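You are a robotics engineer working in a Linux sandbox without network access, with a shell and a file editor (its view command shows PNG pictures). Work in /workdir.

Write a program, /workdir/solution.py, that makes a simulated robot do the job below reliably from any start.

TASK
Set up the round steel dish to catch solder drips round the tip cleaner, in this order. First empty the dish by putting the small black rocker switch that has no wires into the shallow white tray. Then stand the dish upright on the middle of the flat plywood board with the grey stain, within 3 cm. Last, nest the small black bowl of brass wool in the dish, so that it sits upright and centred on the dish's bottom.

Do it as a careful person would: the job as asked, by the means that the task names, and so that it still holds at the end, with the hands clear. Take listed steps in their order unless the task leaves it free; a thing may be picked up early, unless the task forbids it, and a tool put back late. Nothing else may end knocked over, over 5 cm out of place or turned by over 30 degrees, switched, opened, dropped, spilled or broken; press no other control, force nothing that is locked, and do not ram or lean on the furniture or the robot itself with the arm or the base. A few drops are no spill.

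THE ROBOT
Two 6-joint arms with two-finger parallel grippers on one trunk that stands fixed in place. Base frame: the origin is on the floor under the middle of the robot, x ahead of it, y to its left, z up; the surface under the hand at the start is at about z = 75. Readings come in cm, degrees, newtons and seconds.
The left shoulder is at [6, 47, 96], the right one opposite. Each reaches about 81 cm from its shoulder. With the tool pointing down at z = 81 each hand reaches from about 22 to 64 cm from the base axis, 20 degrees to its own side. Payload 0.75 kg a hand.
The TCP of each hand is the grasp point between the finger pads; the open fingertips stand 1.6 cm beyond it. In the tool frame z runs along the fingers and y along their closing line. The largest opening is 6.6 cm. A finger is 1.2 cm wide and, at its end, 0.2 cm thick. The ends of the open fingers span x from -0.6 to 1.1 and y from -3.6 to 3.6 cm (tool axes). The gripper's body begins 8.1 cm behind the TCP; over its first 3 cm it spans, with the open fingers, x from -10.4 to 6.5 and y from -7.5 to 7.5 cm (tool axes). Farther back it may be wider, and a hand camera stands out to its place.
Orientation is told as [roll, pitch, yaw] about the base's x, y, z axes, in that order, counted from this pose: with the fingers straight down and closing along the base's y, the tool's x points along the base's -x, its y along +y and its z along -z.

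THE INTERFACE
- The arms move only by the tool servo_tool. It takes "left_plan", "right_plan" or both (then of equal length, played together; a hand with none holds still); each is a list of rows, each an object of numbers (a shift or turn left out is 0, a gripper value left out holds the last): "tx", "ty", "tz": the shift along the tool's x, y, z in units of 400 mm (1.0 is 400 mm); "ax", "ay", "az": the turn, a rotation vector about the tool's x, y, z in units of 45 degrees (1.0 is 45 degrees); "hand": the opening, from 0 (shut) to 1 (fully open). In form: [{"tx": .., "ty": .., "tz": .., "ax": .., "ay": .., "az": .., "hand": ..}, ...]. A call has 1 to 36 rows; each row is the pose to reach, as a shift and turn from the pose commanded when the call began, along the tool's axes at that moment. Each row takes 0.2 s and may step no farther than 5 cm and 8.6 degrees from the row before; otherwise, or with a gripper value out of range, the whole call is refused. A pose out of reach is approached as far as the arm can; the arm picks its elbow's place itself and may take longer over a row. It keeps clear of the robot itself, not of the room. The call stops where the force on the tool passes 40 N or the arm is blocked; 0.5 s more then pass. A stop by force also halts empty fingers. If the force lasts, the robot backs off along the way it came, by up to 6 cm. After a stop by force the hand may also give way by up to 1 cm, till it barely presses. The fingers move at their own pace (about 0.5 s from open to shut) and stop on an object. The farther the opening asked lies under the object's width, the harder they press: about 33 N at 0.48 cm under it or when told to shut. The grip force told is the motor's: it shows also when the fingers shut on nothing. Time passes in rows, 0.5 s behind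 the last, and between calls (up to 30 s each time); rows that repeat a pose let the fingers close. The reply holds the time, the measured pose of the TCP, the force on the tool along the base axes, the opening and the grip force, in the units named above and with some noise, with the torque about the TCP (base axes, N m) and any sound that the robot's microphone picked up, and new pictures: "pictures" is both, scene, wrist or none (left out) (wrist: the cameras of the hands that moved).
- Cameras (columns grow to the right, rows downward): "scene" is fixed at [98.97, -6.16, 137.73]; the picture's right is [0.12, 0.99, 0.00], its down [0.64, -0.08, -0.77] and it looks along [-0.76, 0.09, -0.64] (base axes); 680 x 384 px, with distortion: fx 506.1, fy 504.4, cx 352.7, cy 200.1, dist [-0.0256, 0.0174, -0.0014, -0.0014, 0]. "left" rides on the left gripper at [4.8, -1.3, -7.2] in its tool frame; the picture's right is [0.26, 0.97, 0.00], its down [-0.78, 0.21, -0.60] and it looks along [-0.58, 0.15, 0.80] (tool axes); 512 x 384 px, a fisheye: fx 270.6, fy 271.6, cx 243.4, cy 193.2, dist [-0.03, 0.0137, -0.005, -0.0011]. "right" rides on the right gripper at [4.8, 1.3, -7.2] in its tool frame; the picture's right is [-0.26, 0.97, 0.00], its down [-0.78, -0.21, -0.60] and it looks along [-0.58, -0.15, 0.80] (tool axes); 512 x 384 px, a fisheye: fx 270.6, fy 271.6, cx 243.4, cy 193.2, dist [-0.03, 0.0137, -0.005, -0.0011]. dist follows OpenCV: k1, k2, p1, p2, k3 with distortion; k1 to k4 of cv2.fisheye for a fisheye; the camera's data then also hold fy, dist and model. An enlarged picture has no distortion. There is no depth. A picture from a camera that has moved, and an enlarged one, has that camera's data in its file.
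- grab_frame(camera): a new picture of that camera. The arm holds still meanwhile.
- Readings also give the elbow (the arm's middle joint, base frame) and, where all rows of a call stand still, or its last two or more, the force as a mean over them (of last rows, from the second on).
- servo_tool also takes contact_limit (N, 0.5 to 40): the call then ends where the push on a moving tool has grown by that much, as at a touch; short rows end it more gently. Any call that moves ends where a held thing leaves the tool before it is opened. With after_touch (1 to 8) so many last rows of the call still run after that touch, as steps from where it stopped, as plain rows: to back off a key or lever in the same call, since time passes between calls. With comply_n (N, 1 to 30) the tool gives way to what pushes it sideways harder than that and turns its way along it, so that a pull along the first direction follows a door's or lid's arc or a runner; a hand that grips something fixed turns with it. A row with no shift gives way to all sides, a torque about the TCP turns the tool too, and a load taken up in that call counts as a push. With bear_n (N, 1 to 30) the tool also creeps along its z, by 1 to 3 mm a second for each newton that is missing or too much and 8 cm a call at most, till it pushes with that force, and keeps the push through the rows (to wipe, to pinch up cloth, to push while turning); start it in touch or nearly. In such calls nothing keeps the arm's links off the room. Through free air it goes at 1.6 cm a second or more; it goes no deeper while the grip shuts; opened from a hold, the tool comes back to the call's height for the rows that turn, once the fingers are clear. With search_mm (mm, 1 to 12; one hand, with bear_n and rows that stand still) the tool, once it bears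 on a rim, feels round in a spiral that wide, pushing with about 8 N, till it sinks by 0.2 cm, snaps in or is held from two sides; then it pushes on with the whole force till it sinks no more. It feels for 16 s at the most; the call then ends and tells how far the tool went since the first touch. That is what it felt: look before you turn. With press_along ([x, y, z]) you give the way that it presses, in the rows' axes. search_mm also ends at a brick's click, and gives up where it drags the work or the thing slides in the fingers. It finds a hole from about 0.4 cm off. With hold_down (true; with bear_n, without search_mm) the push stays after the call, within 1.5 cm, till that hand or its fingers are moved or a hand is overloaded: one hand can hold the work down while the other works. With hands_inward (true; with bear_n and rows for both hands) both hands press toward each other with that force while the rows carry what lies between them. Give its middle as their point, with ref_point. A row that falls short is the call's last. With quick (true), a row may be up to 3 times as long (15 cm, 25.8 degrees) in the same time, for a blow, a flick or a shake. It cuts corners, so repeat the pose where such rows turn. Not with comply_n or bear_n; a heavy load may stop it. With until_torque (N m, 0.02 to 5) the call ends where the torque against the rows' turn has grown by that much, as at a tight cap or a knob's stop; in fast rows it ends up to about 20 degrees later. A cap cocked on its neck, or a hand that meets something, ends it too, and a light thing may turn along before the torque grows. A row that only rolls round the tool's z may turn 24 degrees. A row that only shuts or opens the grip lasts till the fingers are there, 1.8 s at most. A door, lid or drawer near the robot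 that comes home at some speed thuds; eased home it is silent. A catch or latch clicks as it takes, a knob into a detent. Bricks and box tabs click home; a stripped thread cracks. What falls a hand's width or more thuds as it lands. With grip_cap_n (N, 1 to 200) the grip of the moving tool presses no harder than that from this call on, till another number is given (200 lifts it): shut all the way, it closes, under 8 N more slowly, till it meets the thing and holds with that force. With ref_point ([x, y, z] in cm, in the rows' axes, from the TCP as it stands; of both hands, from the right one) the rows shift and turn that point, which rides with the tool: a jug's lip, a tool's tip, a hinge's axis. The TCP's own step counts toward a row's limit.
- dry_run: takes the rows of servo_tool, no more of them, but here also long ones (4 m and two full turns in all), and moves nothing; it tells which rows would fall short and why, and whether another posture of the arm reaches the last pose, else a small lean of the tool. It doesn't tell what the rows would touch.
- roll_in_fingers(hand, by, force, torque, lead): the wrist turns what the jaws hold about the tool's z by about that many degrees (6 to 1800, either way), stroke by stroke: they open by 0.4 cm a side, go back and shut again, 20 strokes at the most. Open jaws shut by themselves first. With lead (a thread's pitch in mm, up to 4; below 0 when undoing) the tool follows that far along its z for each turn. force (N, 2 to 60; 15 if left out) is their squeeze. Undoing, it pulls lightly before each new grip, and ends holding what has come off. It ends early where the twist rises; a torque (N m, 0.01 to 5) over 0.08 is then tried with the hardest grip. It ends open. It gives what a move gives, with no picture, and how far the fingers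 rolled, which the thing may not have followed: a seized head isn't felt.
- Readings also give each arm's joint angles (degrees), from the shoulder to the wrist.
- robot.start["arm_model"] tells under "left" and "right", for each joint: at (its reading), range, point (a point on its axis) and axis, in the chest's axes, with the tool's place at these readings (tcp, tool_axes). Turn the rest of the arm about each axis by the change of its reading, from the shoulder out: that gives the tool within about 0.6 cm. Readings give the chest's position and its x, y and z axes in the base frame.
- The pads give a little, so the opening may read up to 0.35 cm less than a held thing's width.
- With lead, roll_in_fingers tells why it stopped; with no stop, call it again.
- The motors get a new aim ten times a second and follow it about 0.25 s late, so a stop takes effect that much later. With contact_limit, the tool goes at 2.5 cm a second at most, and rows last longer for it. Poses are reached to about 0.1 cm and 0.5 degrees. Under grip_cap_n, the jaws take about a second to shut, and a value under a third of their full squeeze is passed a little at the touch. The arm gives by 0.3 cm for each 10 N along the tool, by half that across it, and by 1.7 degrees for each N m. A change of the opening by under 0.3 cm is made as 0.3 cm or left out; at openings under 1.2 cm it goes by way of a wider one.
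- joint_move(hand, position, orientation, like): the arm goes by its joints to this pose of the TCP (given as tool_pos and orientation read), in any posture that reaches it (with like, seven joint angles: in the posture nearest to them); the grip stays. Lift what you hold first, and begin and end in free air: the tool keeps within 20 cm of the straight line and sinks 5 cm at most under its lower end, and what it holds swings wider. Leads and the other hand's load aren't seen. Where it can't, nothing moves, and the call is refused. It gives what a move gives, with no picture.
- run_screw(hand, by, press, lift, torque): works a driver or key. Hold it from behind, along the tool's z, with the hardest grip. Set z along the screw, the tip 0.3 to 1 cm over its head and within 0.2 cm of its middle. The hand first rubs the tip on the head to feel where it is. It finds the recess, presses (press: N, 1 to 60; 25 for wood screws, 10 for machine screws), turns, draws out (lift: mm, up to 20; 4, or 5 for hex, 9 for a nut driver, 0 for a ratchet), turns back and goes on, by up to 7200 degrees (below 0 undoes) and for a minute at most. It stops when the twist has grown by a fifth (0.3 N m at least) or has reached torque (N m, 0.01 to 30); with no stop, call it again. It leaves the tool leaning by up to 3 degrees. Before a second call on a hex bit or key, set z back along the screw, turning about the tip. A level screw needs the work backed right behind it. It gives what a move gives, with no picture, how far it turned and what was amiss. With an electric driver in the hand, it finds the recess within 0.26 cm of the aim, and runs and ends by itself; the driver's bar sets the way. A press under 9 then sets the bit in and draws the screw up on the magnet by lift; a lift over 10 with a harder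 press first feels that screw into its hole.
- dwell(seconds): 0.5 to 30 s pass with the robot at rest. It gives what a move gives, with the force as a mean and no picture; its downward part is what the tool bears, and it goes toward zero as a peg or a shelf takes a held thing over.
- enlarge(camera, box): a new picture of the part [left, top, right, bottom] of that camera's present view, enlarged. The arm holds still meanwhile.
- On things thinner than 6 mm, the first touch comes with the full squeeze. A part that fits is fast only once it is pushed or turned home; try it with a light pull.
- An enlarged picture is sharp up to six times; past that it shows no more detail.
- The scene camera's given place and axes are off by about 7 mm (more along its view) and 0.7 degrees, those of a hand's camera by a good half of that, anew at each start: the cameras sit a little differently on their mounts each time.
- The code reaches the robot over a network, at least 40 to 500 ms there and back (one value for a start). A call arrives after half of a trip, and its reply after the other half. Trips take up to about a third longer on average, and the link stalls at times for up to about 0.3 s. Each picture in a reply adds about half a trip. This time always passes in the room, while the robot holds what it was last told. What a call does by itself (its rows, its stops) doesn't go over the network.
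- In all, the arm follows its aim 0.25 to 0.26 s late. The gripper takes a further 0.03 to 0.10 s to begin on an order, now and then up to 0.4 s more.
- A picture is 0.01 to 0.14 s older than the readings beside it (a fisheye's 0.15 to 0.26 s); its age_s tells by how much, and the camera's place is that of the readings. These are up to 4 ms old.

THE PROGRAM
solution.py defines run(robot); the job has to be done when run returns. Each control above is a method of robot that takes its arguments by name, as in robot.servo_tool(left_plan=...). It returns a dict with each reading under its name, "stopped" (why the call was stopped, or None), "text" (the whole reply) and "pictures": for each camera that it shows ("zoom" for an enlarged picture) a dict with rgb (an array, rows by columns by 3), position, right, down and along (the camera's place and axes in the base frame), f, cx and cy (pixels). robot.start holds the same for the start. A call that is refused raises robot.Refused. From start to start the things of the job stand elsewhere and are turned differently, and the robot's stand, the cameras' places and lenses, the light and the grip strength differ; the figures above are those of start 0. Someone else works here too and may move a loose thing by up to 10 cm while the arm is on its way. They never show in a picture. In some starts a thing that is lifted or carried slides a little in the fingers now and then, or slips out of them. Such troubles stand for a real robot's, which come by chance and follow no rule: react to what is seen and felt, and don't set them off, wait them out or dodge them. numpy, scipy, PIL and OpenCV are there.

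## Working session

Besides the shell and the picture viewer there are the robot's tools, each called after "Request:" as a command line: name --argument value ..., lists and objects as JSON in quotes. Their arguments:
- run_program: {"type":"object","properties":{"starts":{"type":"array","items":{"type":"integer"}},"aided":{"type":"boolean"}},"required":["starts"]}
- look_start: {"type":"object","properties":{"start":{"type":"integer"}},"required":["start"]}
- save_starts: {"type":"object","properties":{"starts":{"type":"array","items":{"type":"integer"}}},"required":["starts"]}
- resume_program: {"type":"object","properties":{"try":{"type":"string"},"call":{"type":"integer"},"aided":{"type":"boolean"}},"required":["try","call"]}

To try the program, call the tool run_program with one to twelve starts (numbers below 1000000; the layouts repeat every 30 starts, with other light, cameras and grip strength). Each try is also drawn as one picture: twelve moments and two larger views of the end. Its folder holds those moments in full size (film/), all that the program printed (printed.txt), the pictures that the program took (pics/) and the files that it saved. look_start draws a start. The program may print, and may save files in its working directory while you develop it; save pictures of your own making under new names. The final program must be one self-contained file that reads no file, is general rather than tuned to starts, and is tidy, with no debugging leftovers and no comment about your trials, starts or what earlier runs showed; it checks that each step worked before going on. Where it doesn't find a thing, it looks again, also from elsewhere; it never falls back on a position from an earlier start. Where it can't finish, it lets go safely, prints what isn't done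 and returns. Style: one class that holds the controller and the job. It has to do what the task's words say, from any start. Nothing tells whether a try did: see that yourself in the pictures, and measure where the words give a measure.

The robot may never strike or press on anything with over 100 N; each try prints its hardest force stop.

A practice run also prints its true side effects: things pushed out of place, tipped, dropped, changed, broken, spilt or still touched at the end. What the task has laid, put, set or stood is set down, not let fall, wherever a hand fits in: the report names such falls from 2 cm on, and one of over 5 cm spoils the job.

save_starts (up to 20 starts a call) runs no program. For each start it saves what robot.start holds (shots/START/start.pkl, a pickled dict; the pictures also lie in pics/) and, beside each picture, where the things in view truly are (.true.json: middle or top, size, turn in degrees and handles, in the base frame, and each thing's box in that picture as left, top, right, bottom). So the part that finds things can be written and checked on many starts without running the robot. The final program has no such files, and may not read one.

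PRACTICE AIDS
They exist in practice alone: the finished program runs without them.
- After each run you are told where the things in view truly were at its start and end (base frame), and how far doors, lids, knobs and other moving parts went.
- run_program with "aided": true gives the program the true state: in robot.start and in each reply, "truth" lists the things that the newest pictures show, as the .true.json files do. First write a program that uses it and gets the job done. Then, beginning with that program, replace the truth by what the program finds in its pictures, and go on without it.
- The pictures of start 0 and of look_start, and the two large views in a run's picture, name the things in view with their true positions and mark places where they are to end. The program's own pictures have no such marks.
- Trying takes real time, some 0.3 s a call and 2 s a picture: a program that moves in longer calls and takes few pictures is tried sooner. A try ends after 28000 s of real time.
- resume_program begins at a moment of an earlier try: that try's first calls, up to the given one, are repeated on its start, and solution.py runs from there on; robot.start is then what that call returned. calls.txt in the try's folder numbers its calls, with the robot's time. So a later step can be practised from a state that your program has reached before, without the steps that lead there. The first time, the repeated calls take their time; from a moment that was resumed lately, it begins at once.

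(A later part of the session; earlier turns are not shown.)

```bash
cd /workdir && cat src/d_cam.py src/e_find.py
```

```text
    # -------------------------------------------------------------- cameras

    def make_view(self, camera, picture):
        """A picture with its camera's pose, its colour measures and its usable pixels."""
        told = frame(picture["position"])
        told[:3, :3] = Rotation.from_matrix(
            np.c_[picture["right"], picture["down"], picture["along"]]).as_matrix()
        view = SimpleNamespace(
            camera=camera, told=told, model=picture.get("model"), dist=picture.get("dist"),
            focal=np.array([picture["f"], picture.get("fy", picture["f"])]),
            centre=np.array([picture["cx"], picture["cy"]]),
            angles=self.angles(camera) if camera in HANDS else None)
        view.pose = self.camera_pose(view, self.error[camera])

        red, green, blue = cv2.split(cv2.GaussianBlur(picture["rgb"].astype(np.float32), (0, 0), 0.8))
        wood = (red > 60) & (green < 0.92 * red) & (blue < 0.8 * green)
        wood = wood if wood.mean() > 0.01 else red > 0
        level, tint = np.median(red[wood]), np.median(blue[wood] / red[wood])
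        red, blue = red / level, blue / level
        grey, shade = blue - tint * red, np.log(red + blue + 0.2)
        view.looks = {"dark": -red, "grey": grey, "light": red - 2 * np.maximum(grey - 0.1, 0),
                      "brass": (red - blue) / (red + blue + 0.05) - np.log(blue + 0.03) / 2,
                      "detail": shade - cv2.GaussianBlur(shade, (0, 0), 4)}
        view.wood = ((grey < 0.15 * red) & (red > 0.3)).astype(np.float32)

        free = (picture["rgb"].max(axis=2) > 2).astype(np.uint8)
        free = cv2.morphologyEx(free, cv2.MORPH_CLOSE, np.ones((15, 15)))
        view.free = cv2.erode(free, np.ones((7, 7)), borderValue=0).astype(np.float32)
        return self.masked(view, self.robot_parts(camera))

    def masked(self, view, parts):
        """The view without the pixels that these convex point sets cover."""
        hidden = np.zeros(view.free.shape, np.uint8)
        for part in parts:
            if (apply(np.linalg.inv(view.pose), part)[:, 2] > -3).all():
                pixels = np.clip(self.project(view, part), -3000, 3000).astype(np.int32)
                cv2.fillConvexPoly(hidden, cv2.convexHull(pixels), 1)
        free = view.free * (cv2.dilate(hidden, np.ones((7, 7))) == 0)
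        return SimpleNamespace(**{**vars(view), "free": free})

    def camera_pose(self, view, error):
        if view.camera == "scene":
            return nudged(view.told, error)
        return self.correction(view.camera, view.angles, error) @ view.told @ self.mount[view.camera]

    @staticmethod
    def hand_parts(opening):
        """Convex point sets in the tool's frame: four for the fingers, then the body."""
        fingers = [np.add(FINGER_MIDDLE + end, [0, (opening - OPEN) / 2, 0]) * [1, side, 1]
                   for end in (FINGER_TIP, FINGER_ROOT) for side in (1, -1)]
        return [filled(part) for part in fingers + [CORNERS * half + middle for middle, half in BODY]]

    def robot_parts(self, camera):
        """Convex point sets that enclose what of the robot may block this camera."""
        if camera in HANDS:
            return [apply(self.tool(camera), part) for part in self.hand_parts(self.opening(camera))[:4]]
        parts = []
        for hand in HANDS:
            tool = self.tool(hand)
            joints = self.forward(hand, self.angles(hand) + self.error[hand])[2][[1, 2, 4]]
            joints = np.vstack([joints, apply(tool, -12 * UP)])[:, None] + 3.5 * CORNERS
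            parts += [apply(tool, part) for part in self.hand_parts(self.opening(hand))]
            parts += [np.vstack(link) for link in zip(joints, joints[1:])]
        return parts

    @staticmethod
    def project(view, points, pose=None):
        pose = view.pose if pose is None else pose
        x, y, z = np.moveaxis((points - pose[:3, 3]) @ pose[:3, :3], -1, 0)
        k = view.dist
        if view.model == "fisheye":
            radius = np.hypot(x, y) + 1e-9
            angle = np.arctan2(radius, z)
            bent = np.polyval([k[3], k[2], k[1], k[0], 1], np.minimum(angle, 1.3) ** 2)
            a, b = x * angle * bent / radius, y * angle * bent / radius
        else:
            a, b = x / np.maximum(z, 1e-3), y / np.maximum(z, 1e-3)
            if k is not None:
                r2 = a * a + b * b
                bent = 1 + r2 * (k[0] + r2 * (k[1] + r2 * k[4]))
                a, b = (a * bent + 2 * k[2] * a * b + k[3] * (r2 + 2 * a * a),
                        b * bent + 2 * k[3] * a * b + k[2] * (r2 + 2 * b * b))
        return np.stack([a, b], axis=-1) * view.focal + view.centre

    def look(self, camera):
        return self.make_view(camera, self.robot.grab_frame(camera=camera)["pictures"][camera])

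    def zoom(self, centre, reach):
        """The scene camera's enlarged view of what lies within reach of centre."""
        angle = np.radians(np.arange(0, 360, 15))
        ring = centre + reach * np.c_[np.cos(angle), np.sin(angle), 0 * angle]
        whole = self.make_view("scene", self.robot.start["pictures"]["scene"])
        pixels, size = self.project(whole, np.vstack([ring, ring + 4 * UP])), whole.free.shape[::-1]
        low = np.clip(pixels.min(axis=0), 0, np.subtract(size, 40))
        high = np.clip(pixels.max(axis=0), low + 39, size)
        reply = self.robot.enlarge(camera="scene", box=[int(value) for value in (*low, *high)])
        return self.make_view("scene", reply["pictures"]["zoom"])

    # ------------------------------------------------------- finding things

    @staticmethod
    def footprint(thing):
        """Points round a thing's outline, and the outward direction at each."""
        size = thing.size
        if len(size) == 1:
            angle = np.radians(np.arange(0, 360, 5))
            outward = np.c_[np.cos(angle), np.sin(angle), 0 * angle]
            return size[0] * outward, outward
        along = np.tile(np.linspace(-0.8, 0.8, 14), 4)[:, None]
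        outward = np.repeat([[1.0, 0, 0], [0, 1, 0], [-1, 0, 0], [0, -1, 0]], 14, axis=0)
        return (outward + along * np.cross(UP, outward)) * [*size, 0], outward

    def body(self, name):
        """Points round a thing's top and underside."""
        thing, (points, outward) = THINGS[name], self.footprint(THINGS[name])
        return np.vstack([points + thing.top * UP, points - thing.taper * thing.top * outward])

    def shape(self, view, name, pose):
        """What to look for: from close by, and against the steel, the bowl shows by its mouth."""
        if name != "bowl":
            return THINGS[name]
        eye = apply(np.linalg.inv(pose), view.pose[:3, 3])
        close = np.linalg.norm(eye) < 23
        if tilt(pose) > 12:
            return MOUTH if close and unit(eye)[2] > 0.5 else WIRE
        return MOUTH if close or "dish" in self.bearers(name, pose[:3, 3]) else THINGS[name]

    def outline(self, view, thing, pose):
        """The edge points of a thing that bound it in this view, and their tangents."""
        eye = apply(np.linalg.inv(pose), view.pose[:3, 3])
        if thing is WIRE:
            points, tangents, shown = self.wire(eye)
            return points[shown], tangents[shown]
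        points, outward = self.footprint(thing)
        far = points + thing.top * UP
        near = points - thing.taper * (thing.top - thing.near) * outward + thing.near * UP
        if len(thing.size) == 2:
            facing = ((eye - points) * outward).sum(axis=1, keepdims=True) > 0
            return np.where(facing, near, far), np.cross(UP, outward)
        rings = np.vstack([far, near])
        pixels = self.project(view, apply(pose, rings)).astype(np.float32)
        hull = cv2.convexHull(pixels, clockwise=True, returnPoints=False)[:, 0]
        hull = np.r_[hull, hull[0]]
        run = np.r_[0, np.cumsum(np.linalg.norm(np.diff(rings[hull], axis=0), axis=1))]
        stops = np.linspace(0, run[-1], 72, endpoint=False)
        points = np.column_stack([np.interp(stops, run, axis) for axis in rings[hull].T])
        return points, np.roll(points, -1, axis=0) - np.roll(points, 1, axis=0)

    def detect(self, view, name, centre, reach):
        """The standing pose within reach of centre whose outline the picture bears out best."""
        thing, cell = self.shape(view, name, frame(centre)), 0.2
        rim, count = int(np.linalg.norm(thing.size) / cell) + 2, 2 * int(reach / cell) + 1
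        steps = cell * np.arange(-(count // 2) - rim, count // 2 + rim + 1)
        x, y = np.meshgrid(centre[0] + steps, centre[1] + steps, indexing="ij")
        layers = []
        for height in (thing.top, thing.near):
            pixels = self.project(view, np.dstack([x, y, 0 * x + centre[2] + height]))
            plan = cv2.GaussianBlur(sample(view.looks[thing.look], pixels), (0, 0), 1.0)
            slope = np.array(np.gradient(-plan)) * (cv2.dilate(plan, np.ones((5, 5))) > thing.level)
            if name == "tray":
                slope *= cv2.dilate(sample(view.wood, pixels), np.ones((13, 13)))
            free = cv2.erode(sample(view.free, pixels), np.ones((3, 3)))
            layers.append((slope * free / np.maximum(np.hypot(*slope), 0.25 * CONTRAST), free))
        maps = []
        for angle in np.radians(np.arange(0, 360, 5)):
            c, s = np.float32(np.cos(angle)), np.float32(np.sin(angle))
            far, near = (np.array([c * slope[0] + s * slope[1], free]) for slope, free in layers)
            maps.append(np.where((view.pose[0, 3] - x) * c + (view.pose[1, 3] - y) * s > 0, near, far))

        points, outward = self.footprint(thing)
        best, known = (-1.0, frame(centre)), self.place.get(name, frame())
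        x, y = x[rim:-rim, rim:-rim], y[rim:-rim, rim:-rim]
        allowed = (x > BENCH_X[0]) & (x < BENCH_X[1]) if len(thing.size) == 2 else 1
        for turn in range(-90, 90, 5) if len(thing.size) == 2 else [0]:
            yaw = turn + np.degrees(np.arctan2(known[1, 0], known[0, 0]))
            cells = np.rint(apply(frame(turn=yaw * UP), points) / cell).astype(int) + rim
            ways = np.rint((np.degrees(np.arctan2(outward[:, 1], outward[:, 0])) + yaw) / 5).astype(int)
            total = sum(maps[way % 72][:, i:i + count, j:j + count] for (i, j, _), way in zip(cells, ways))
            score = total[0] / (np.maximum(total[1], 0.4 * len(points)) + 0.1 * len(points)) * 1.1
            score = score * allowed - (name in self.place) * abs(turn) / 900
            if score.max() > best[0]:
                spot = score.argmax()
                best = (score.max(), frame([x.flat[spot], y.flat[spot], centre[2]], yaw * UP))
        return best

    def wire(self, eyes):
        """The bowl's edges and their tangents, and which show from these places in its frame."""
        thing, (ring, outward) = THINGS["bowl"], self.footprint(THINGS["bowl"])
        ring, outward, top = ring[::2], outward[::2], thing.top * UP
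        facing = ((eyes - ring) * outward).sum(axis=-1) > 0
        grazing = facing != np.roll(facing, 1, axis=-1)
        between = (ring + np.roll(ring, 1, axis=0)) / 2
        points = [ring, ring + top] + [between + share * top for share in (0.2, 0.4, 0.6, 0.8)]
        tangents = [np.cross(UP, outward)] * 2 + [UP + 0 * ring] * 4
        shown = [facing | (eyes[..., 2] < 0), facing | (eyes[..., 2] > thing.top)] + [grazing] * 4
        return np.vstack(points), np.vstack(tangents), np.concatenate(shown, axis=-1)

    def detect_fallen(self, view, centre, reach):
        """Poses of the bowl within reach of centre, at any tilt, with the likeliest first."""
        steps = np.arange(-reach, reach + 0.1, 0.35)
        spots = centre + np.stack(np.meshgrid(steps, steps, 0), axis=-1).reshape(-1, 3)
        spots = spots[(spots[:, 0] > BENCH_X[0]) & (spots[:, 0] < BENCH_X[1])]
        spots[:, 2] = self.floor("bowl", spots)
        dark = cv2.GaussianBlur(view.looks["dark"], (0, 0), 2) > -0.7
        core = self.project(view, spots[:, None] + 2.2 * UP + 0.6 * CORNERS)
        spots = spots[nearest(dark * view.free, core).mean(axis=1) > 0.7]
        down, right = np.gradient(cv2.GaussianBlur(view.looks["detail"], (0, 0), 1.3))
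        slope = right + 1j * down
        slope = slope ** 2 / (np.abs(slope) ** 2 + (0.1 * CONTRAST) ** 2) * view.free
        options, inside = [], 0.8 * self.body("bowl")[::6] + 0.3 * UP
        for tip, yaw in FALLEN if len(spots) else []:
            pose = self.resting("bowl", frame(turn=yaw * UP) @ frame(turn=(0, tip, 0)))
            points, tangents, shown = self.wire(apply(np.linalg.inv(pose), view.pose[:3, 3] - spots[:, None]))
            spot, edge = np.nonzero(shown)
            pixels, ahead = (self.project(view, apply(pose, line)[edge] + spots[spot])
                             for line in (points, points + 0.01 * tangents))
            along = (ahead - pixels) @ [1, 1j]
            score = np.bincount(spot, -(nearest(slope, pixels) * along.conj() ** 2).real / np.abs(along))
            score /= np.bincount(spot, np.abs(along))
            score *= nearest(dark, self.project(view, apply(pose, inside) + spots[:, None])).mean(axis=1) ** 2
            options.append((score.max(), frame(spots[score.argmax()]) @ pose))
        return [pose for _, pose in sorted(options, key=lambda option: -option[0])]

    def right_way_round(self, view, pose):
        """Whether the bowl's wool or smooth bottom shows as this pose has it; None if neither does."""
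        eye = unit(apply(np.linalg.inv(pose), view.pose[:3, 3]) - MOUTH.top / 2 * UP)
        points = filled(0.6 * self.footprint(MOUTH)[0][::9]) + (eye[2] > 0) * (MOUTH.top - 0.3) * UP
        pixels = self.project(view, apply(pose, points))[None]
        free = sample(view.free, pixels) > 0.99
        if abs(eye[2]) < 0.3 or free.mean() < 0.3:
            return None
        rough, grey = (sample(view.looks[look], pixels)[free] for look in ("detail", "grey"))
        if eye[2] > 0:
            return bool(np.median(np.abs(rough)) > 0.05 and np.median(grey) < 0.08)
        return bool(np.percentile(np.abs(rough), 80) < 0.075)

    def trace(self, view, look, pose, points, tangents, width):
        """The picture's edges within width (cm) of these outline points."""
        places = apply(pose, points)
        pixels = self.project(view, places)
        along = self.project(view, apply(pose, points + 0.01 * tangents)) - pixels
        across = along[:, ::-1] * [-1, 1] / np.linalg.norm(along, axis=1, keepdims=True)
        scale = view.focal[0] / np.linalg.norm(places.mean(axis=0) - view.pose[:3, 3])
        width = max(width * scale, 1.5)
        steps = np.arange(-width - 2, width + 2.01, 0.25)
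        lines = pixels[:, None] + steps[:, None] * across[:, None]
        profile = sample(view.looks[look], lines)
        free = sample(view.free, lines) > 0.99
        fall = (profile[:, :-10] - profile[:, 10:]) * (free[:, :-10] & free[:, 10:])
        steps, fall = steps[5:-5], np.abs(fall) if look == "detail" else fall
        peak = (np.minimum(fall, 4 * CONTRAST) + 0.1 * fall) * np.exp(-0.5 * (steps / width) ** 2)
        close = np.abs(steps - steps[peak.argmax(axis=1), None]) <= 2
        strength = (fall * close).max(axis=1)
        weight = np.maximum(fall * close - 0.6 * strength[:, None], 0) + 1e-9
        edges = pixels + across * (weight @ steps / weight.sum(axis=1))[:, None]
        seen = free[:, len(steps) // 2 - 3:len(steps) // 2 + 14].all(axis=1)
        found = seen & (strength > 0.35 * CONTRAST)
        return SimpleNamespace(view=view, points=points[found], edges=edges[found], across=across[found],
                               seen=seen.mean(), share=1 / len(points), noise=0.3 + 0.015 * scale)

    def misfit(self, trace, pose, camera=None):
        pixels = self.project(trace.view, apply(pose, trace.points), camera)
        return ((pixels - trace.edges) * trace.across).sum(axis=1) / trace.noise

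    def fit(self, view, look, outline, guess, doubt, widths, pivot=None, slack=2.0):
        """Fit an outline to the view's edges; doubt tells how far guess may be off about pivot."""
        pivot = frame(guess[:3, 3]) if pivot is None else pivot
        change, offset = np.zeros(6), np.linalg.inv(pivot) @ guess

        def moved(change):
            return pivot @ frame(change[:3], change[3:]) @ offset

        def residuals(change):
            edge = self.misfit(trace, moved(change))
            return np.r_[np.sign(edge) * np.sqrt(np.log1p(edge ** 2)), 2 * change / doubt]

        for width in widths:
            trace = self.trace(view, look, moved(change), *outline(moved(change)), width)
            change = least_squares(residuals, change, method="lm", x_scale=doubt, ftol=1e-4).x
        pose = moved(change)
        agreed = (np.abs(self.misfit(trace, pose)) < slack).sum() * trace.share
        return SimpleNamespace(pose=pose, trace=trace, seen=trace.seen, support=agreed / max(trace.seen, 0.4))

    def fit_thing(self, view, name, guess, doubt, widths=(0.6, 0.3, 0.15), pivot=None):
        thing = self.shape(view, name, guess)
        found = self.fit(view, thing.look, lambda pose: self.outline(view, thing, pose),
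                         guess, np.array(doubt, float), widths, pivot, THINGS[name].slack)
        if name == "bowl" and self.right_way_round(view, found.pose) is False:
            found.support = 0.0
        return found

    def fit_mount(self, view):
        """Find how a hand's camera sits on its mount from the outline of the open fingers."""
        points, tangents = [], []
        for side in (1, -1):
            for start, end, count in FINGER_EDGES:
                line = np.linspace(start, end, count) + [0, (self.opening(view.camera) - OPEN) / 2, 0]
                points.append(line * [1, side, 1])
                tangents.append(np.gradient(line, axis=0) * [side, 1, side])
        to_camera = np.linalg.inv(view.pose) @ self.tool(view.camera)
        points, tangents = apply(to_camera, np.vstack(points)), np.vstack(tangents) @ to_camera[:3, :3].T
        bare = SimpleNamespace(**{**vars(view), "pose": np.eye(4), "free": np.ones_like(view.free)})

        along = self.project(bare, points + 0.01 * tangents) - self.project(bare, points)
        across = 3 * along[:, ::-1] * [-1, 1] / np.linalg.norm(along, axis=1, keepdims=True)
        shifts = np.stack(np.meshgrid(*[np.linspace(-1, 1, 21)] * 3), axis=-1).reshape(-1, 1, 3)
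        pixels, light = self.project(bare, points + shifts), np.log(0.07 - view.looks["dark"])
        score = (sample(light, pixels + across) - sample(light, pixels - across)).mean(axis=1)
        found = self.fit(bare, "dark", lambda _: (points, tangents), frame(shifts[score.argmax(), 0]),
                         np.full(6, 0.4), widths=(0.3, 0.15, 0.1))
        if found.support > 0.6:
            self.mount[view.camera] = self.mount[view.camera] @ np.linalg.inv(found.pose)
            view.pose = self.camera_pose(view, self.error[view.camera])

    def calibrate(self, traces):
        """Adjust the joints' zeros, the scene camera and the things' places till all traces agree."""
        views = {id(trace.view): trace.view for group in traces.values() for trace in group}
        doubt = np.r_[JOINT_DOUBT, JOINT_DOUBT, SCENE_DOUBT, np.tile([5.0, 5.0, 20.0], len(traces))]

        def unpack(values):
            changes = zip(traces, values[18:].reshape(-1, 3))
            return (dict(zip(self.error, values[:18].reshape(3, 6))),
                    {name: nudged(self.place[name], np.r_[x, y, 0, 0, 0, yaw]) for name, (x, y, yaw) in changes})

        def residuals(values):
            errors, poses = unpack(values)
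            eyes = {key: self.camera_pose(view, errors[view.camera]) for key, view in views.items()}
            edges = [self.misfit(trace, poses[name], eyes[id(trace.view)])
                     for name, group in traces.items() for trace in group]
            return np.r_[np.concatenate(edges) / 3, values / doubt]

        values = np.zeros(len(doubt))
        for loss, scale in (("soft_l1", 4.0), ("cauchy", 1.0)):
            values = least_squares(residuals, values, loss=loss, f_scale=scale, x_scale=doubt,
                                   ftol=1e-3, max_nfev=20).x
        self.error, self.place = unpack(values)
```

```bash
cd /workdir && cat src/f_bench.py src/g_job.py
```

```text
    # ------------------------------------------------------------ the bench

    def outside(self, name, points):
        """How far these points lie outside a thing's outline, and how far above its top."""
        thing, local = THINGS[name], apply(np.linalg.inv(self.place[name]), points)
        flat = np.abs(local[..., :2]) if len(thing.size) == 2 else np.hypot(local[..., :1], local[..., 1:2])
        return (flat - thing.size).max(axis=-1), local[..., 2] - thing.top

    def larger(self, name):
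        return [other for other in list(THINGS)[:list(THINGS).index(name)] if other in self.place]

    def bearers(self, name, point, margin=0.0):
        """The things that would be under or round a thing set down at point."""
        return [other for other in self.larger(name) if self.outside(other, point)[0] < margin]

    def floor(self, name, points):
        """The heights at which a thing set down at these points would stand."""
        floors = [np.where(self.outside(other, points)[0] < 0, self.place[other][2, 3] + THINGS[other].floor, 0)
                  for other in self.larger(name)]
        return np.max(floors, axis=0, initial=TABLE)

    def standing(self, name, point):
        """The pose of a thing set down upright at point."""
        return frame([point[0], point[1], self.floor(name, point)])

    def resting(self, name, turned):
        """The pose of a thing that is turned so, with its middle over the origin and its lowest point level with it."""
        points = apply(turned, self.body(name))
        return frame(-np.r_[points.mean(axis=0)[:2], points[:, 2].min()]) @ turned

    def middle(self, name):
        return apply(self.place[name], 0.6 * THINGS[name].top * UP)

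    def in_way(self, name):
        """The things that stay behind when this one is lifted."""
        return [other for other in self.place
                if other != name and not (name == "dish" and name in self.bearers(other, self.middle(other)))]

    def gap(self, name, points):
        """The least room between these points and the table or the walls of the other things."""
        gaps = [points[:, 2].min() - TABLE + 0.3]
        for other in self.in_way(name):
            thing, (aside, above) = THINGS[other], self.outside(other, points)
            if thing.floor < thing.top:
                aside = np.abs(aside + 0.1 - thing.taper * np.minimum(above, 0)) - 0.1
            gaps.append(np.maximum(aside, above).min())
        return min(gaps)

    def rise(self, name, points):
        """How far these points have to rise to pass clear over the table and the other things."""
        rise = TABLE + 2.4 - points[:, 2].min()
        for other in self.in_way(name):
            aside, above = self.outside(other, points)
            rise = np.max(1.1 - above[aside < 1.2], initial=rise)
        return rise

    def free_place(self, name, near):
        """The standing pose closest to near on a clear stretch of the table."""
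        points = np.stack(np.meshgrid(np.arange(36, 56), np.arange(-20, 21), TABLE), axis=-1).reshape(-1, 3)
        room = np.min([self.outside(other, points)[0] for other in self.in_way(name)], axis=0)
        cost = np.linalg.norm(points - near, axis=1) + 20 * np.maximum(THINGS[name].size[0] + 3 - room, 0)
        return self.standing(name, points[cost.argmin()])

    def search(self, view, name, centre, reach, doubt):
        """The best fit of a thing within reach of centre in one view, or None."""
        score, pose = self.detect(view, name, self.standing(name, centre)[:3, 3], reach)
        if score < 0.4:
            return None
        sight = view.pose[:3, 3] - apply(pose, THINGS[name].top * UP)
        pose[:3, 3] += sight * (self.standing(name, pose[:3, 3])[2, 3] - pose[2, 3]) / sight[2]
        found = self.fit_thing(view, name, pose, doubt)
        if found.support < 0.9 and name == "switch":
            lying = [pose @ frame(UP, yaw * UP) @ frame(turn=(0, 82, 0)) @ frame(-1.3 * UP)
                     for yaw in range(0, 360, 45)]
            fits = [self.fit_thing(view, name, guess, (1, 1, 0.3, 5, 5, 25)) for guess in lying]
            found = max([found] + fits, key=lambda fit: fit.support - 0.05 * (fit is not found))
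        elif found.support < 0.7 and name == "dish":
            tilted = self.fit_thing(view, name, pose, (2, 2, 1, 15, 15, 10), (1.2, 0.6, 0.3, 0.15))
            found = tilted if tilted.support > found.support + 0.15 else found
        return found if found.support > 0.62 and found.seen > (0.42 if reach < 20 else 0.75) else None

    def note(self, name, pose, exact=True):
        """Keep a thing's place if it is exact or new; a thing that has moved undoes its steps."""
        last = self.place.get(name, frame())
        if tilt(pose) < 5:
            pose = nudged(pose, np.r_[0, 0, 0, np.degrees(np.cross(pose[:3, 2], UP))])
        middle, tipped = 0.6 * THINGS[name].top * UP, abs(tilt(pose) - tilt(last)) > 8
        moved = np.linalg.norm(apply(pose - last, middle)) > 1.2 or (tipped and name != "switch")
        if moved:
            self.done -= {step for step, target in STEPS.items() if name in (step, target)}
        if moved or exact:
            self.place[name] = pose

    def see(self, view, name, reach=12.0):
        """Note a thing's place from one view: True if found, False if gone, None if hidden."""
        view = self.masked(view, [apply(self.tool(hand) @ np.linalg.inv(grasp), self.body(held))
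                                  for hand, (held, grasp) in self.held.items()])
        last = self.place.get(name, frame(BENCH))
        close = np.linalg.norm(view.pose[:3, 3] - last[:3, 3]) < 30
        height = 0.5 if close and name in ("dish", "bowl") else 0.02
        lean = 4 if tilt(last) > 1 else 0.05
        there = self.fit_thing(view, name, last, (0.5, 0.5, height, lean, lean, 4))
        found = there if there.support > 0.62 and there.seen > 0.28 else None
        for radius in (min(reach, 4.0), reach):
            found = found or self.search(view, name, last[:3, 3], radius, (2, 2, height, 0.05, 0.05, 10))
        if not found:
            return False if there.seen > 0.28 and there.support < 0.4 else None
        self.note(name, found.pose, close)
        return True

    def see_fallen(self, views, centre, reach):
        """Note the bowl's pose, at any tilt, that these views bear out together. False if none."""
        best = (0.2, None)
        for view in views:
            upright = [self.search(view, "bowl", *area, (2, 2, 0.3, 0.05, 0.05, 10))
                       for area in ((centre, reach), (self.place["dish"][:3, 3], 3.0))]
            guesses = self.detect_fallen(view, centre, reach)[:8]
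            for guess in guesses + [found.pose for found in upright if found]:
                for pose in (guess, guess @ FLIP):
                    if not any(self.right_way_round(other, pose) for other in views):
                        continue
                    pose = self.fit_thing(view, "bowl", pose, (1, 1, 0.6, 8, 8, 8), (0.4, 0.2, 0.15)).pose
                    fits = [self.fit_thing(other, "bowl", pose, (0.4, 0.4, 0.4, 1, 1, 1)) for other in views]
                    score = sum((fit.support - 0.55) * fit.seen for fit in fits)
                    best = max(best, (score, pose), key=lambda option: option[0])
        if best[1] is not None:
            self.note("bowl", best[1])
        return best[1] is not None

    def survey(self, centre, reach):
        """Views of centre from the nearer hand, the other one and the scene camera, one by one."""
        for hand in sorted(HANDS, key=lambda hand: -SIDE[hand] * centre[1]):
            yield self.look_at(hand, centre)
        self.park(hand)
        yield self.zoom(centre, reach + 3)

    def find(self, name, thorough=False):
        """Look for a thing near its last place, then from elsewhere and all over the bench."""
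        last = self.place.get(name, frame(BENCH))[:3, 3]
        if not thorough and self.see(self.zoom(last, 13 + THINGS[name].size[0]), name):
            return
        for centre, reach in ((last, 12.0), (BENCH, 40.0)):
            views = self.survey(centre, reach)
            if (self.see_fallen(list(views), centre, reach) if name == "bowl"
                    else any(self.see(view, name, reach) for view in views)):
                return
        raise RuntimeError(f"I can't find the {name}")

    @staticmethod
    def agreeing(fits):
        """Of these fits of one thing, the group that bears each other out best."""
        groups = [[other for other in fits
                   if np.linalg.norm(difference(other.pose, fit.pose) * [1, 1, 0, 0, 0, 0.3]) < 6] for fit in fits]
        return max(groups, key=lambda group: sum((fit.support - 0.5) * fit.seen for fit in group), default=[])

    def get_bearings(self):
        """Find the things, and calibrate the cameras and the arms on them."""
        sightings = {name: [] for name in THINGS if name != "switch"}

        def record(view, doubt):
            for name, fits in sightings.items():
                found = self.search(view, name, self.place[name][:3, 3], 6, doubt) if fits else None
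                if not found and len(self.agreeing(fits)) < 2:
                    found = self.search(view, name, BENCH, 32, doubt)
                if found:
                    fits.append(found)
                    pose = self.agreeing(fits)[0].pose
                    yaw = np.degrees(np.arctan2(pose[1, 0], pose[0, 0]))
                    self.place[name] = self.standing(name, pose[:3, 3]) @ frame(turn=yaw * UP)

        for hand in HANDS:
            self.grip(hand, OPEN)
            self.park(hand)
        record(self.zoom(BENCH, 36), (2, 2, 0.3, 1, 1, 10))
        for hand in HANDS:
            for name, short, roll in STATIONS[hand]:
                view = self.look_at(hand, self.place.get(name, frame(BENCH))[:3, 3], short, roll)
                self.fit_mount(view)
                record(view, (2, 2, 2, 4, 4, 10))
        if not self.place:
            raise RuntimeError("I can't see the things on the bench")
        self.calibrate({name: [fit.trace for fit in self.agreeing(sightings[name])] for name in self.place})
        self.park("right")
        for name in sightings:
            if name not in self.place:
                self.find(name)
        self.place["switch"] = self.standing("switch", self.place["dish"][:3, 3])

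    # ------------------------------------------------------ picking, placing

    def grasps(self, name):
        """Ways to hold a thing, each as its cost and the tool's pose in the thing's frame.

        The dish is held by its wall, all else across its width, and a fallen bowl also by its ends.
        """
        def pinches(wall, leans, cost=0.0):
            return [(cost + (lean / 20) ** 2, wall @ pointing((0, 0, 0), side, lean) @ frame(-PADS))
                    for lean in leans for side in (90, -90)]

        leans, tipped, grasps = range(0, 49, 4), tilt(self.stance(name)), []
        if name == "dish":
            return pinches(frame([5.2, 0, 2.9], (0, 11, 0)), leans)
        for lean in leans:
            for tips, cost in [(0.45, 0.0)] if name == "switch" else [(0.9, 0.0), (1.2, 0.4), (1.5, 1.2)]:
                height = tips + np.cos(np.radians(lean)) + 0.6 * np.sin(np.radians(lean))
                grasps.append(((lean / 22) ** 2 + cost, pointing(height * UP, 0, lean) @ frame(-PADS)))
        if tipped > 100:
            grasps = [(cost + 4, FLIP @ grasp) for cost, grasp in grasps]
        if tipped > 30:
            grasps += pinches(frame([2.0, 0, 1.4], (0, 90, 0)), [0], 2.0)
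        return grasps

    def stance(self, name):
        """The frame that a thing is grasped in: the switch is taken from above even if it lies."""
        return self.standing(name, self.middle(name)) if name == "switch" else self.place[name]

    def best_pose(self, hand, name, stance, grasp, across=UP):
        """The least cost and the tool's pose for this grasp, turned round the thing's axis."""
        points, best = np.vstack(self.hand_parts(GRIPS[name].opening)), (np.inf, None)
        poses = [stance @ frame(turn=yaw * UP) @ grasp for yaw in range(0, 360, 12)]
        costs = [max(self.strain(hand, pose), self.strain(hand, pose @ frame(-APPROACH[0] * UP)) / 2)
                 + 30 * (pose[:2, 1] @ across[:2]) ** 2 for pose in poses]
        for index in np.argsort(costs):
            if costs[index] < best[0]:
                room = self.gap(name, apply(poses[index], points))
                cost = costs[index] + 20 * max(0.5 - room, 0) ** 2
                best = min(best, (cost, poses[index]), key=lambda option: option[0])
        return best

    def setting(self, hand, name, place, grasp):
        """The least cost and the tool's pose to let go of a thing at place."""
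        angles, axis, options = LET_GO[quarters(grasp)], unit(np.cross(UP, grasp[:3, 2])), []
        for angle in angles:
            cost, pose = self.best_pose(hand, name, place, self.resting(name, frame(turn=angle * axis)) @ grasp)
            options.append((cost + (angle - angles[0]) / 10, pose))
        return min(options, key=lambda option: option[0])

    def destination(self, hand, name, grasp, halfway):
        """The cost and the tool's pose for the thing's goal, or for halfway if it needs a new grasp."""
        if quarters(grasp):
            return self.setting(hand, name, halfway, grasp)
        best = self.setting(hand, name, self.standing(name, self.place[STEPS[name]][:3, 3]), grasp)
        helps = np.linalg.norm((halfway - self.place[name])[:2, 3]) > 5 or tilt(self.stance(name)) > 6
        if best[0] > DETOUR and helps:
            cost, pose = self.setting(hand, name, halfway, grasp)
            best = min(best, (cost + DETOUR, pose), key=lambda option: option[0])
        return best

    def plan(self, name):
        """The hand and the grasp that suit both the thing's place and its goal best."""
        stance, halfway, options = self.stance(name), self.free_place(name, BETWEEN), []
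        across = self.place[name][:3, 2] if name == "switch" else UP
        for hand in HANDS:
            for cost, grasp in self.grasps(name):
                taking, pose = self.best_pose(hand, name, stance, grasp, across)
                if taking < HOPELESS:
                    cost += taking + self.destination(hand, name, grasp, halfway)[0]
                    options.append((cost, hand, np.linalg.inv(stance) @ pose))
        cost, hand, grasp = min(options, key=lambda option: option[0], default=(np.inf, None, None))
        if cost > 2 * HOPELESS:
            raise RuntimeError(f"neither hand can take the {name} to the {STEPS[name]}")
        return hand, grasp

    def check(self, hand, name):
        """Look at a thing from the hand, and note if it is where it belongs. Answers as see does."""
        view, target = self.look(hand), STEPS[name]
        for other in self.bearers(name, self.middle(name), 2.0):
            self.see(view, other, 4.0)
        seen = self.see(view, name)
        if name == "switch":
            placed = self.outside(target, self.middle(name))[0] < -0.9
        else:
            off = np.linalg.norm((self.place[name] - self.place[target])[:2, 3])
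            placed = off < CENTRED[name] and tilt(self.place[name]) < 6
        if seen and placed and name not in self.dropped:
            self.done.add(name)
        return seen

    def pick(self, name):
        """Close in on a thing, looking at each stage, and grip it. Returns the hand if it holds."""
        hand, grasp = self.plan(name)
        self.park(OTHER[hand])
        self.withdraw(hand)
        for back in APPROACH:
            stance = self.stance(name)
            goal = stance @ grasp @ frame(-back * UP)
            arrived = self.move(hand, goal, 2.5 if back > 5 else 0.5)
            arrived = arrived and (back > 5 or self.trim(hand, goal, 0.3 if back else 0.2))
            seen = self.check(hand, name)
            shift = np.linalg.norm(difference(self.stance(name), stance)[:5] * [1, 1, 1, 0.1, 0.1])
            lost = not seen if back and not quarters(grasp) else seen is False
            if not arrived or lost or name in self.done or shift > (2.0 if back > 3 else 0.5):
                self.withdraw(hand)
                return None
            if back > 5:
                self.grip(hand, GRIPS[name].opening)
        self.held[hand] = name, np.linalg.inv(self.stance(name)) @ self.tool(hand)
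        self.dropped.discard(name)
        self.grip(hand, 0, GRIPS[name].force)
        return hand if self.holds(hand) else None

    def holds(self, hand):
        """Whether the fingers still hold their thing; if not, they let go and draw back."""
        name, grasp = self.held[hand]
        low, high = GRIPS[name].held
        if low < self.opening(hand) < high and "left the tool" not in str(self.reading["stopped"]):
            return True
        lost = (self.tool(hand) @ np.linalg.inv(grasp))[:3, 3]
        self.place[name] = self.standing(name, lost)
        if lost[2] > self.place[name][2, 3] + 3.5:
            self.dropped.add(name)
        self.release(hand)
        return False

    def measure_hold(self, hand, view):
        """Find how the held dish or bowl now sits; it can slide on the pads and turn between them."""
        name, grasp = self.held[hand]
        if name == "switch" or quarters(grasp):
            return
        tool, doubt = self.tool(hand), (0.6, 0.2, 0.6, 5 if name == "dish" else 2, 10, 3)
        pads, pose = tool @ frame(PADS), tool @ np.linalg.inv(grasp)
        best = self.fit_thing(view, name, pose, doubt, pivot=pads)
        for turn, slide in product((0, 14, -14), (0, 0.9, 1.8)):
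            if best.support < 0.85:
                guess = pads @ frame(slide * UP, (0, turn, 0)) @ np.linalg.inv(pads) @ pose
                found = self.fit_thing(view, name, guess, doubt, (1.0, 0.5, 0.3, 0.15), pads)
                best = found if found.support > best.support + 0.1 else best
        if best.support > 0.55:
            self.held[hand] = name, np.linalg.inv(best.pose) @ tool

    def carry(self, hand, goal):
        """Take the held thing to above goal, low but clear of all. False if it is lost."""
        name, grasp = self.held[hand]
        points = np.vstack(self.hand_parts(self.opening(hand)) + [apply(np.linalg.inv(grasp), self.body(name))])
        poses = np.array(self.line(hand, goal, 1.2))
        needed = np.array([pose[2, 3] + self.rise(name, apply(pose, points)) for pose in poses])
        apart = np.linalg.norm(poses[:, None, :2, 3] - poses[:, :2, 3], axis=2)
        poses[:, 2, 3] = (needed - np.maximum(apart - 1.5, 0)).max(axis=1)
        if poses[0, 2, 3] > self.tool(hand)[2, 3] + 0.4:
            self.move(hand, poses[0], 0.6)
        if self.holds(hand) and len(poses) > 2:
            self.follow(hand, poses)
        return hand in self.held and self.holds(hand)

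    def touch_down(self, hand, goal):
        """Lower the held thing in short steps till it bears. False if it is lost or stays well above goal."""
        self.move(hand, frame(0.7 * UP) @ goal, 0.5)
        heights = [np.inf, np.inf]
        while self.holds(hand):
            heights.append(self.tool(hand)[2, 3] - goal[2, 3])
            if not -0.05 < heights[-1] < 2.0 or heights[-3] - heights[-1] < 0.12:
                return heights[-1] < 1.2
            self.follow(hand, [frame(max(heights[-1] - 0.4, -0.2) * UP) @ goal] * 2)
        return False

    def release(self, hand):
        name, _ = self.held.pop(hand)
        self.grip(hand, min(GRIPS[name].opening + 0.8, OPEN))
        self.withdraw(hand)
        self.grip(hand, OPEN)

    def put(self, hand, aside=False):
        """Set the held thing down at its goal, or on a free place if that can't be done."""
        name, grasp = self.held[hand]
        start, target, goal = self.place[name][:3, 3], STEPS[name], self.tool(hand)
        for attempt in range(10):
            if not self.carry(hand, goal):
                return
            view = self.look(hand)
            self.measure_hold(hand, view)
            grasp, earlier = self.held[hand][1], list(STEPS)[:list(STEPS).index(name)]
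            if not aside and not self.see(view, target, 4.0):
                centre = self.place[target][:3, 3]
                aside = self.see(self.zoom(centre, 13 + THINGS[target].size[0]), target) is False
            aside = aside or attempt > 6 or not self.done.issuperset(earlier)
            if aside:
                goal = self.setting(hand, name, self.free_place(name, start), grasp)[1]
            else:
                goal = self.destination(hand, name, grasp, self.free_place(name, BETWEEN))[1]
            tool = self.tool(hand)
            if np.linalg.norm(difference(goal, tool) * [1, 1, 0, 0.2, 0.2, 0.05]) > 1.5 and attempt < 9:
                continue
            self.trim(hand, frame((tool - goal)[2, 3] * UP) @ goal, 0.6)
            if self.holds(hand) and self.touch_down(hand, goal):
                break
            if hand not in self.held:
                return
        self.place[name] = self.standing(name, (self.tool(hand) @ np.linalg.inv(grasp))[:3, 3])
        self.release(hand)
        self.check(hand, name)

    # -------------------------------------------------------------- the job

    def work(self):
        self.get_bearings()
        name = None
        for _ in range(20):
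            last, name = name, next((name for name in STEPS if name not in self.done), None)
            if name is None:
                for hand in HANDS:
                    self.park(hand)
                for name in THINGS:
                    self.find(name)
                if self.done == set(STEPS):
                    return
            else:
                self.find(STEPS[name])
                self.find(name, thorough=name == last)
                hand = self.pick(name)
                if hand:
                    self.put(hand)
        raise RuntimeError("too many tries")

    def run(self):
        try:
            self.work()
        except (RuntimeError, self.robot.Refused) as trouble:
            print("Stopped:", trouble)
            for hand in list(self.held):
                self.put(hand, aside=True)
        for hand in HANDS:
            self.park(hand)
        for name, target in STEPS.items():
            print(f"{name} to {target}:", "done" if name in self.done else "NOT done")
```

```bash
cd /workdir && cat src/z_dev.py; ls runs | tail -20; ls -la resume.json
```

```text
import pickle as _pk, time as _tm, sys as _sys
np.set_printoptions(linewidth=220, suppress=True, precision=2)
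_NAMES={'steel dish':'dish','sleeve tray':'tray','plywood offcut':'board','brass wool tip cleaner':'bowl','spare rocker switch':'switch'}
def _truth(r): return {_NAMES[t['name']]:t for t in r.get('truth',[]) or [] if 'centre' in t and t['name'] in _NAMES}
class Dev(DripCatcher):
    def __init__(s, robot):
        s.log=[]; s.truth={}; s.calls=0; me=s
        class Spy:
            start=_OLD[0] if _CFG else robot.start; Refused=robot.Refused
            def __getattr__(_, name):
                def call(**k):
                    r=getattr(robot,name)(**k); me.calls+=1; T=_truth(r)
                    if r.get('pictures'):
                        for n,t in T.items():
                            o=me.truth.get(n)
                            if o and n not in [a for a,b in me.held.values()] and np.linalg.norm(np.subtract(o['centre'],t['centre']))>.25: print('   ## truth',n,o['centre'],'->',t['centre'],'tilt',t['tilt'])
                        me.truth.update(T); f=_sys._getframe(); tag=[]
                        while f: tag.append(f.f_code.co_name); f=f.f_back
                        tag=' '.join(t for t in tag[::-1] if t in ('get_bearings','pick','put','check','find'))
                        cam=k['camera']; pic=dict(list(r['pictures'].values())[0]); pic['rgb']=cv2.imencode('.png',pic['rgb'])[1]
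                        me.log.append(dict(tag=tag,call=me.calls,cam=cam,pic=pic,reading={a:b for a,b in me.reading.items() if a not in('pictures','truth','arm_model')},truth=T,error={a:b.copy() for a,b in me.error.items()},mount={a:b.copy() for a,b in me.mount.items()},place={a:b.copy() for a,b in me.place.items()},held=dict(me.held)))
                    if name=='servo_tool' and any(w in r.get('text','') for w in ('short','commanded','reach')) and not r.get('stopped'): print('   !! [%d]'%me.calls,[l[:500] for l in r['text'].split('\n') if any(w in l for w in ('short','commanded','reach'))])
                    if r.get('stopped'): print('   !! [%d] stopped'%me.calls,r['stopped'])
                    if 'sound' in r.get('text','').lower() or 'heard' in r.get('text','').lower(): print('   !! [%d]'%me.calls,[l for l in r['text'].split('\n') if 'sound' in l.lower() or 'heard' in l.lower()])
                    return r
                return call
        super().__init__(Spy()); s.truth=_truth(robot.start)
    def p(s,*a): print('  [%d|%d]'%(s.calls,len(s.log)-1),*a)
    def st(s,hand,goal): return ('err',difference(s.tool(hand),goal),'q',s.angles(hand).round(),'F',s.reading[hand+'_ft_force'],'w',s.opening(hand))
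    def off(s,name,pose):
        t=s.truth.get(name)
        return '' if t is None else 'off %s true tilt %d'%(apply(pose,UP*t['size'][2]/2)-t['centre'],t['tilt'])
    def move(s,hand,goal,pace=2.0):
        r=super().move(hand,goal,pace); s.p('move',hand,goal[:3,3],'lean %.0f'%np.degrees(np.arccos(-goal[2,2])),*s.st(hand,goal)); return r
    def trim(s,hand,goal,depth=0.2):
        n=s.calls; r=super().trim(hand,goal,depth); s.p('trim',r,s.calls-n,*s.st(hand,goal)); return r
    def carry(s,hand,goal):
        r=super().carry(hand,goal); s.p('carry',r,goal[:3,3],*s.st(hand,goal)); return r
    def follow(s,hand,poses):
        r=super().follow(hand,poses); s.zs=getattr(s,'zs',[])+[(s.tool(hand)[2,3],s.reading[hand+'_ft_force'][2])]; return r
    def touch_down(s,hand,goal):
        s.zs=[]; r=super().touch_down(hand,goal); s.p('touch',r,' '.join('%.2f(%.0f)'%(z-goal[2,3],f) for z,f in s.zs),*s.st(hand,goal)); return r
    def grip(s,hand,width,force=200):
        super().grip(hand,width,force); s.p('grip',hand,width,force,'->',s.opening(hand),s.reading[hand+'_grasp_force'])
    def calibrate(s,S):
        t=_tm.time(); super().calibrate(S); s.p('calib',s.error,'n',{k:len(v) for k,v in S.items()},'%.1fs'%(_tm.time()-t))
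        for n,P in s.place.items(): s.p('  ',n,s.off(n,P))
    def plan(s,name):
        t=_tm.time(); hand,grasp=super().plan(name); pose=s.stance(name)@grasp
        s.p('PLAN',name,hand,'q',quarters(grasp),'lean %.0f'%np.degrees(np.arccos(-pose[2,2])),'strain %.1f gap %.2f'%(s.strain(hand,pose),s.gap(name,apply(pose,np.vstack(s.hand_parts(GRIPS[name].opening))))),'%.1fs'%(_tm.time()-t)); return hand,grasp
    def fit_thing(s,views,name,*a,**k):
        f=super().fit_thing(views,name,*a,**k); s.fits=getattr(s,'fits',[])+[f]; return f
    def fs(s): return ' '.join('%.2f/%.2f'%(f.support,f.seen) for f in s.fits)
    def see(s,view,name,*a,**k):
        s.fits=[]; r=super().see(view,name,*a,**k); f=max(s.fits,key=lambda f:f.support)
        s.p('see',view.camera,name,r,s.fs(),*((f.pose[:3,3],'tilt %.0f'%tilt(f.pose),f.pose[:2,2] if tilt(f.pose)>10 else '',s.off(name,f.pose)) if r else ())); return r
    def see_fallen(s,views,*a):
        t=_tm.time(); r=super().see_fallen(views,*a); P=s.place['bowl']; s.p('FALLEN',r,P[:3,3],'tilt %.0f'%tilt(P),P[:2,2],s.off('bowl',P),'%.1fs'%(_tm.time()-t)); return r
    def measure_hold(s,hand,view):
        s.fits=[]; name,g0=s.held[hand]; super().measure_hold(hand,view); P=s.tool(hand)@np.linalg.inv(s.held[hand][1])
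        s.p('hold',name,s.fs(),'slid',difference(np.linalg.inv(s.held[hand][1]),np.linalg.inv(g0)),'tilt %.1f'%tilt(P),s.off(name,P))
    def check(s,hand,name):
        r=super().check(hand,name)
        if name in s.done: s.p('DONE',name,(s.place[name]-s.place[STEPS[name]])[:3,3])
        return r
    def get_bearings(s):
        if not _CFG: return super().get_bearings()
        e=_OLD[1][_CFG['entry']]; s.error=e['error']; s.mount=dict(e['mount']); s.place=e['place']; s.held=dict(e['held']); s.done=set(_CFG['done'])
        s.reading={**e['reading'],'stopped':None}; s.aim={h:s.told_pose(h) for h in HANDS}
        exec(_CFG['code'],{**globals(),'s':s})
    def drop(s,off,name='bowl',target='dish',ang=0,pics=True):
        hand=list(s.held)[0]; grasp=s.held[hand][1]; goal=s.destination(hand,name,grasp,s.free_place(name,BETWEEN))[1]
        d=(s.tool(hand)-goal)[:3,3]*[1,1,0]; d=apply(frame(turn=ang*UP),d/np.linalg.norm(d)); 
        if s.carry(hand,frame(d*off)@goal): s.grip(hand,OPEN); s.holds(hand)
        if pics: s.pics(s.place[name][:3,3])
    def pics(s,c):
        for h in HANDS: s.park(h)
        s.zoom(c,15)
        for h in HANDS: s.look_at(h,c)
        print('NOW',s.truth['bowl'],s.truth['dish'])
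import os as _os, json as _js
_CFG=_js.load(open('/workdir/resume.json')) if _os.path.exists('/workdir/resume.json') else None
_OLD=_pk.load(open('/workdir/runs/%s/log.pkl'%_CFG['run'],'rb')) if _CFG else None
def run(robot):
    d=Dev(robot)
    try: d.run()
    finally:
        _pk.dump((d.robot.start,d.log),open('log.pkl','wb'))
        T=d.truth
        if len(T)==5: print('TRUE dish-board %.2f bowl-dish %.2f switch-tray %.2f tilts'%tuple(np.linalg.norm(np.subtract(T[a]['centre'],T[b]['centre'])[:2]) for a,b in (('dish','board'),('bowl','dish'),('switch','tray'))),[T[a]['tilt'] for a in ('dish','bowl','switch')],'calls',d.calls,'pics',len(d.log))
014_start19
014_start8
014_start9
015_start12
016_start10
017_start10
018_start10
019_start10
020_start10
021_start12
022_start12
023_start12
024_start12
025_start12
026_start10
027_start10
028_start10
029_start10
030_start10
031_start13ls: cannot access 'resume.json': No such file or directory
```

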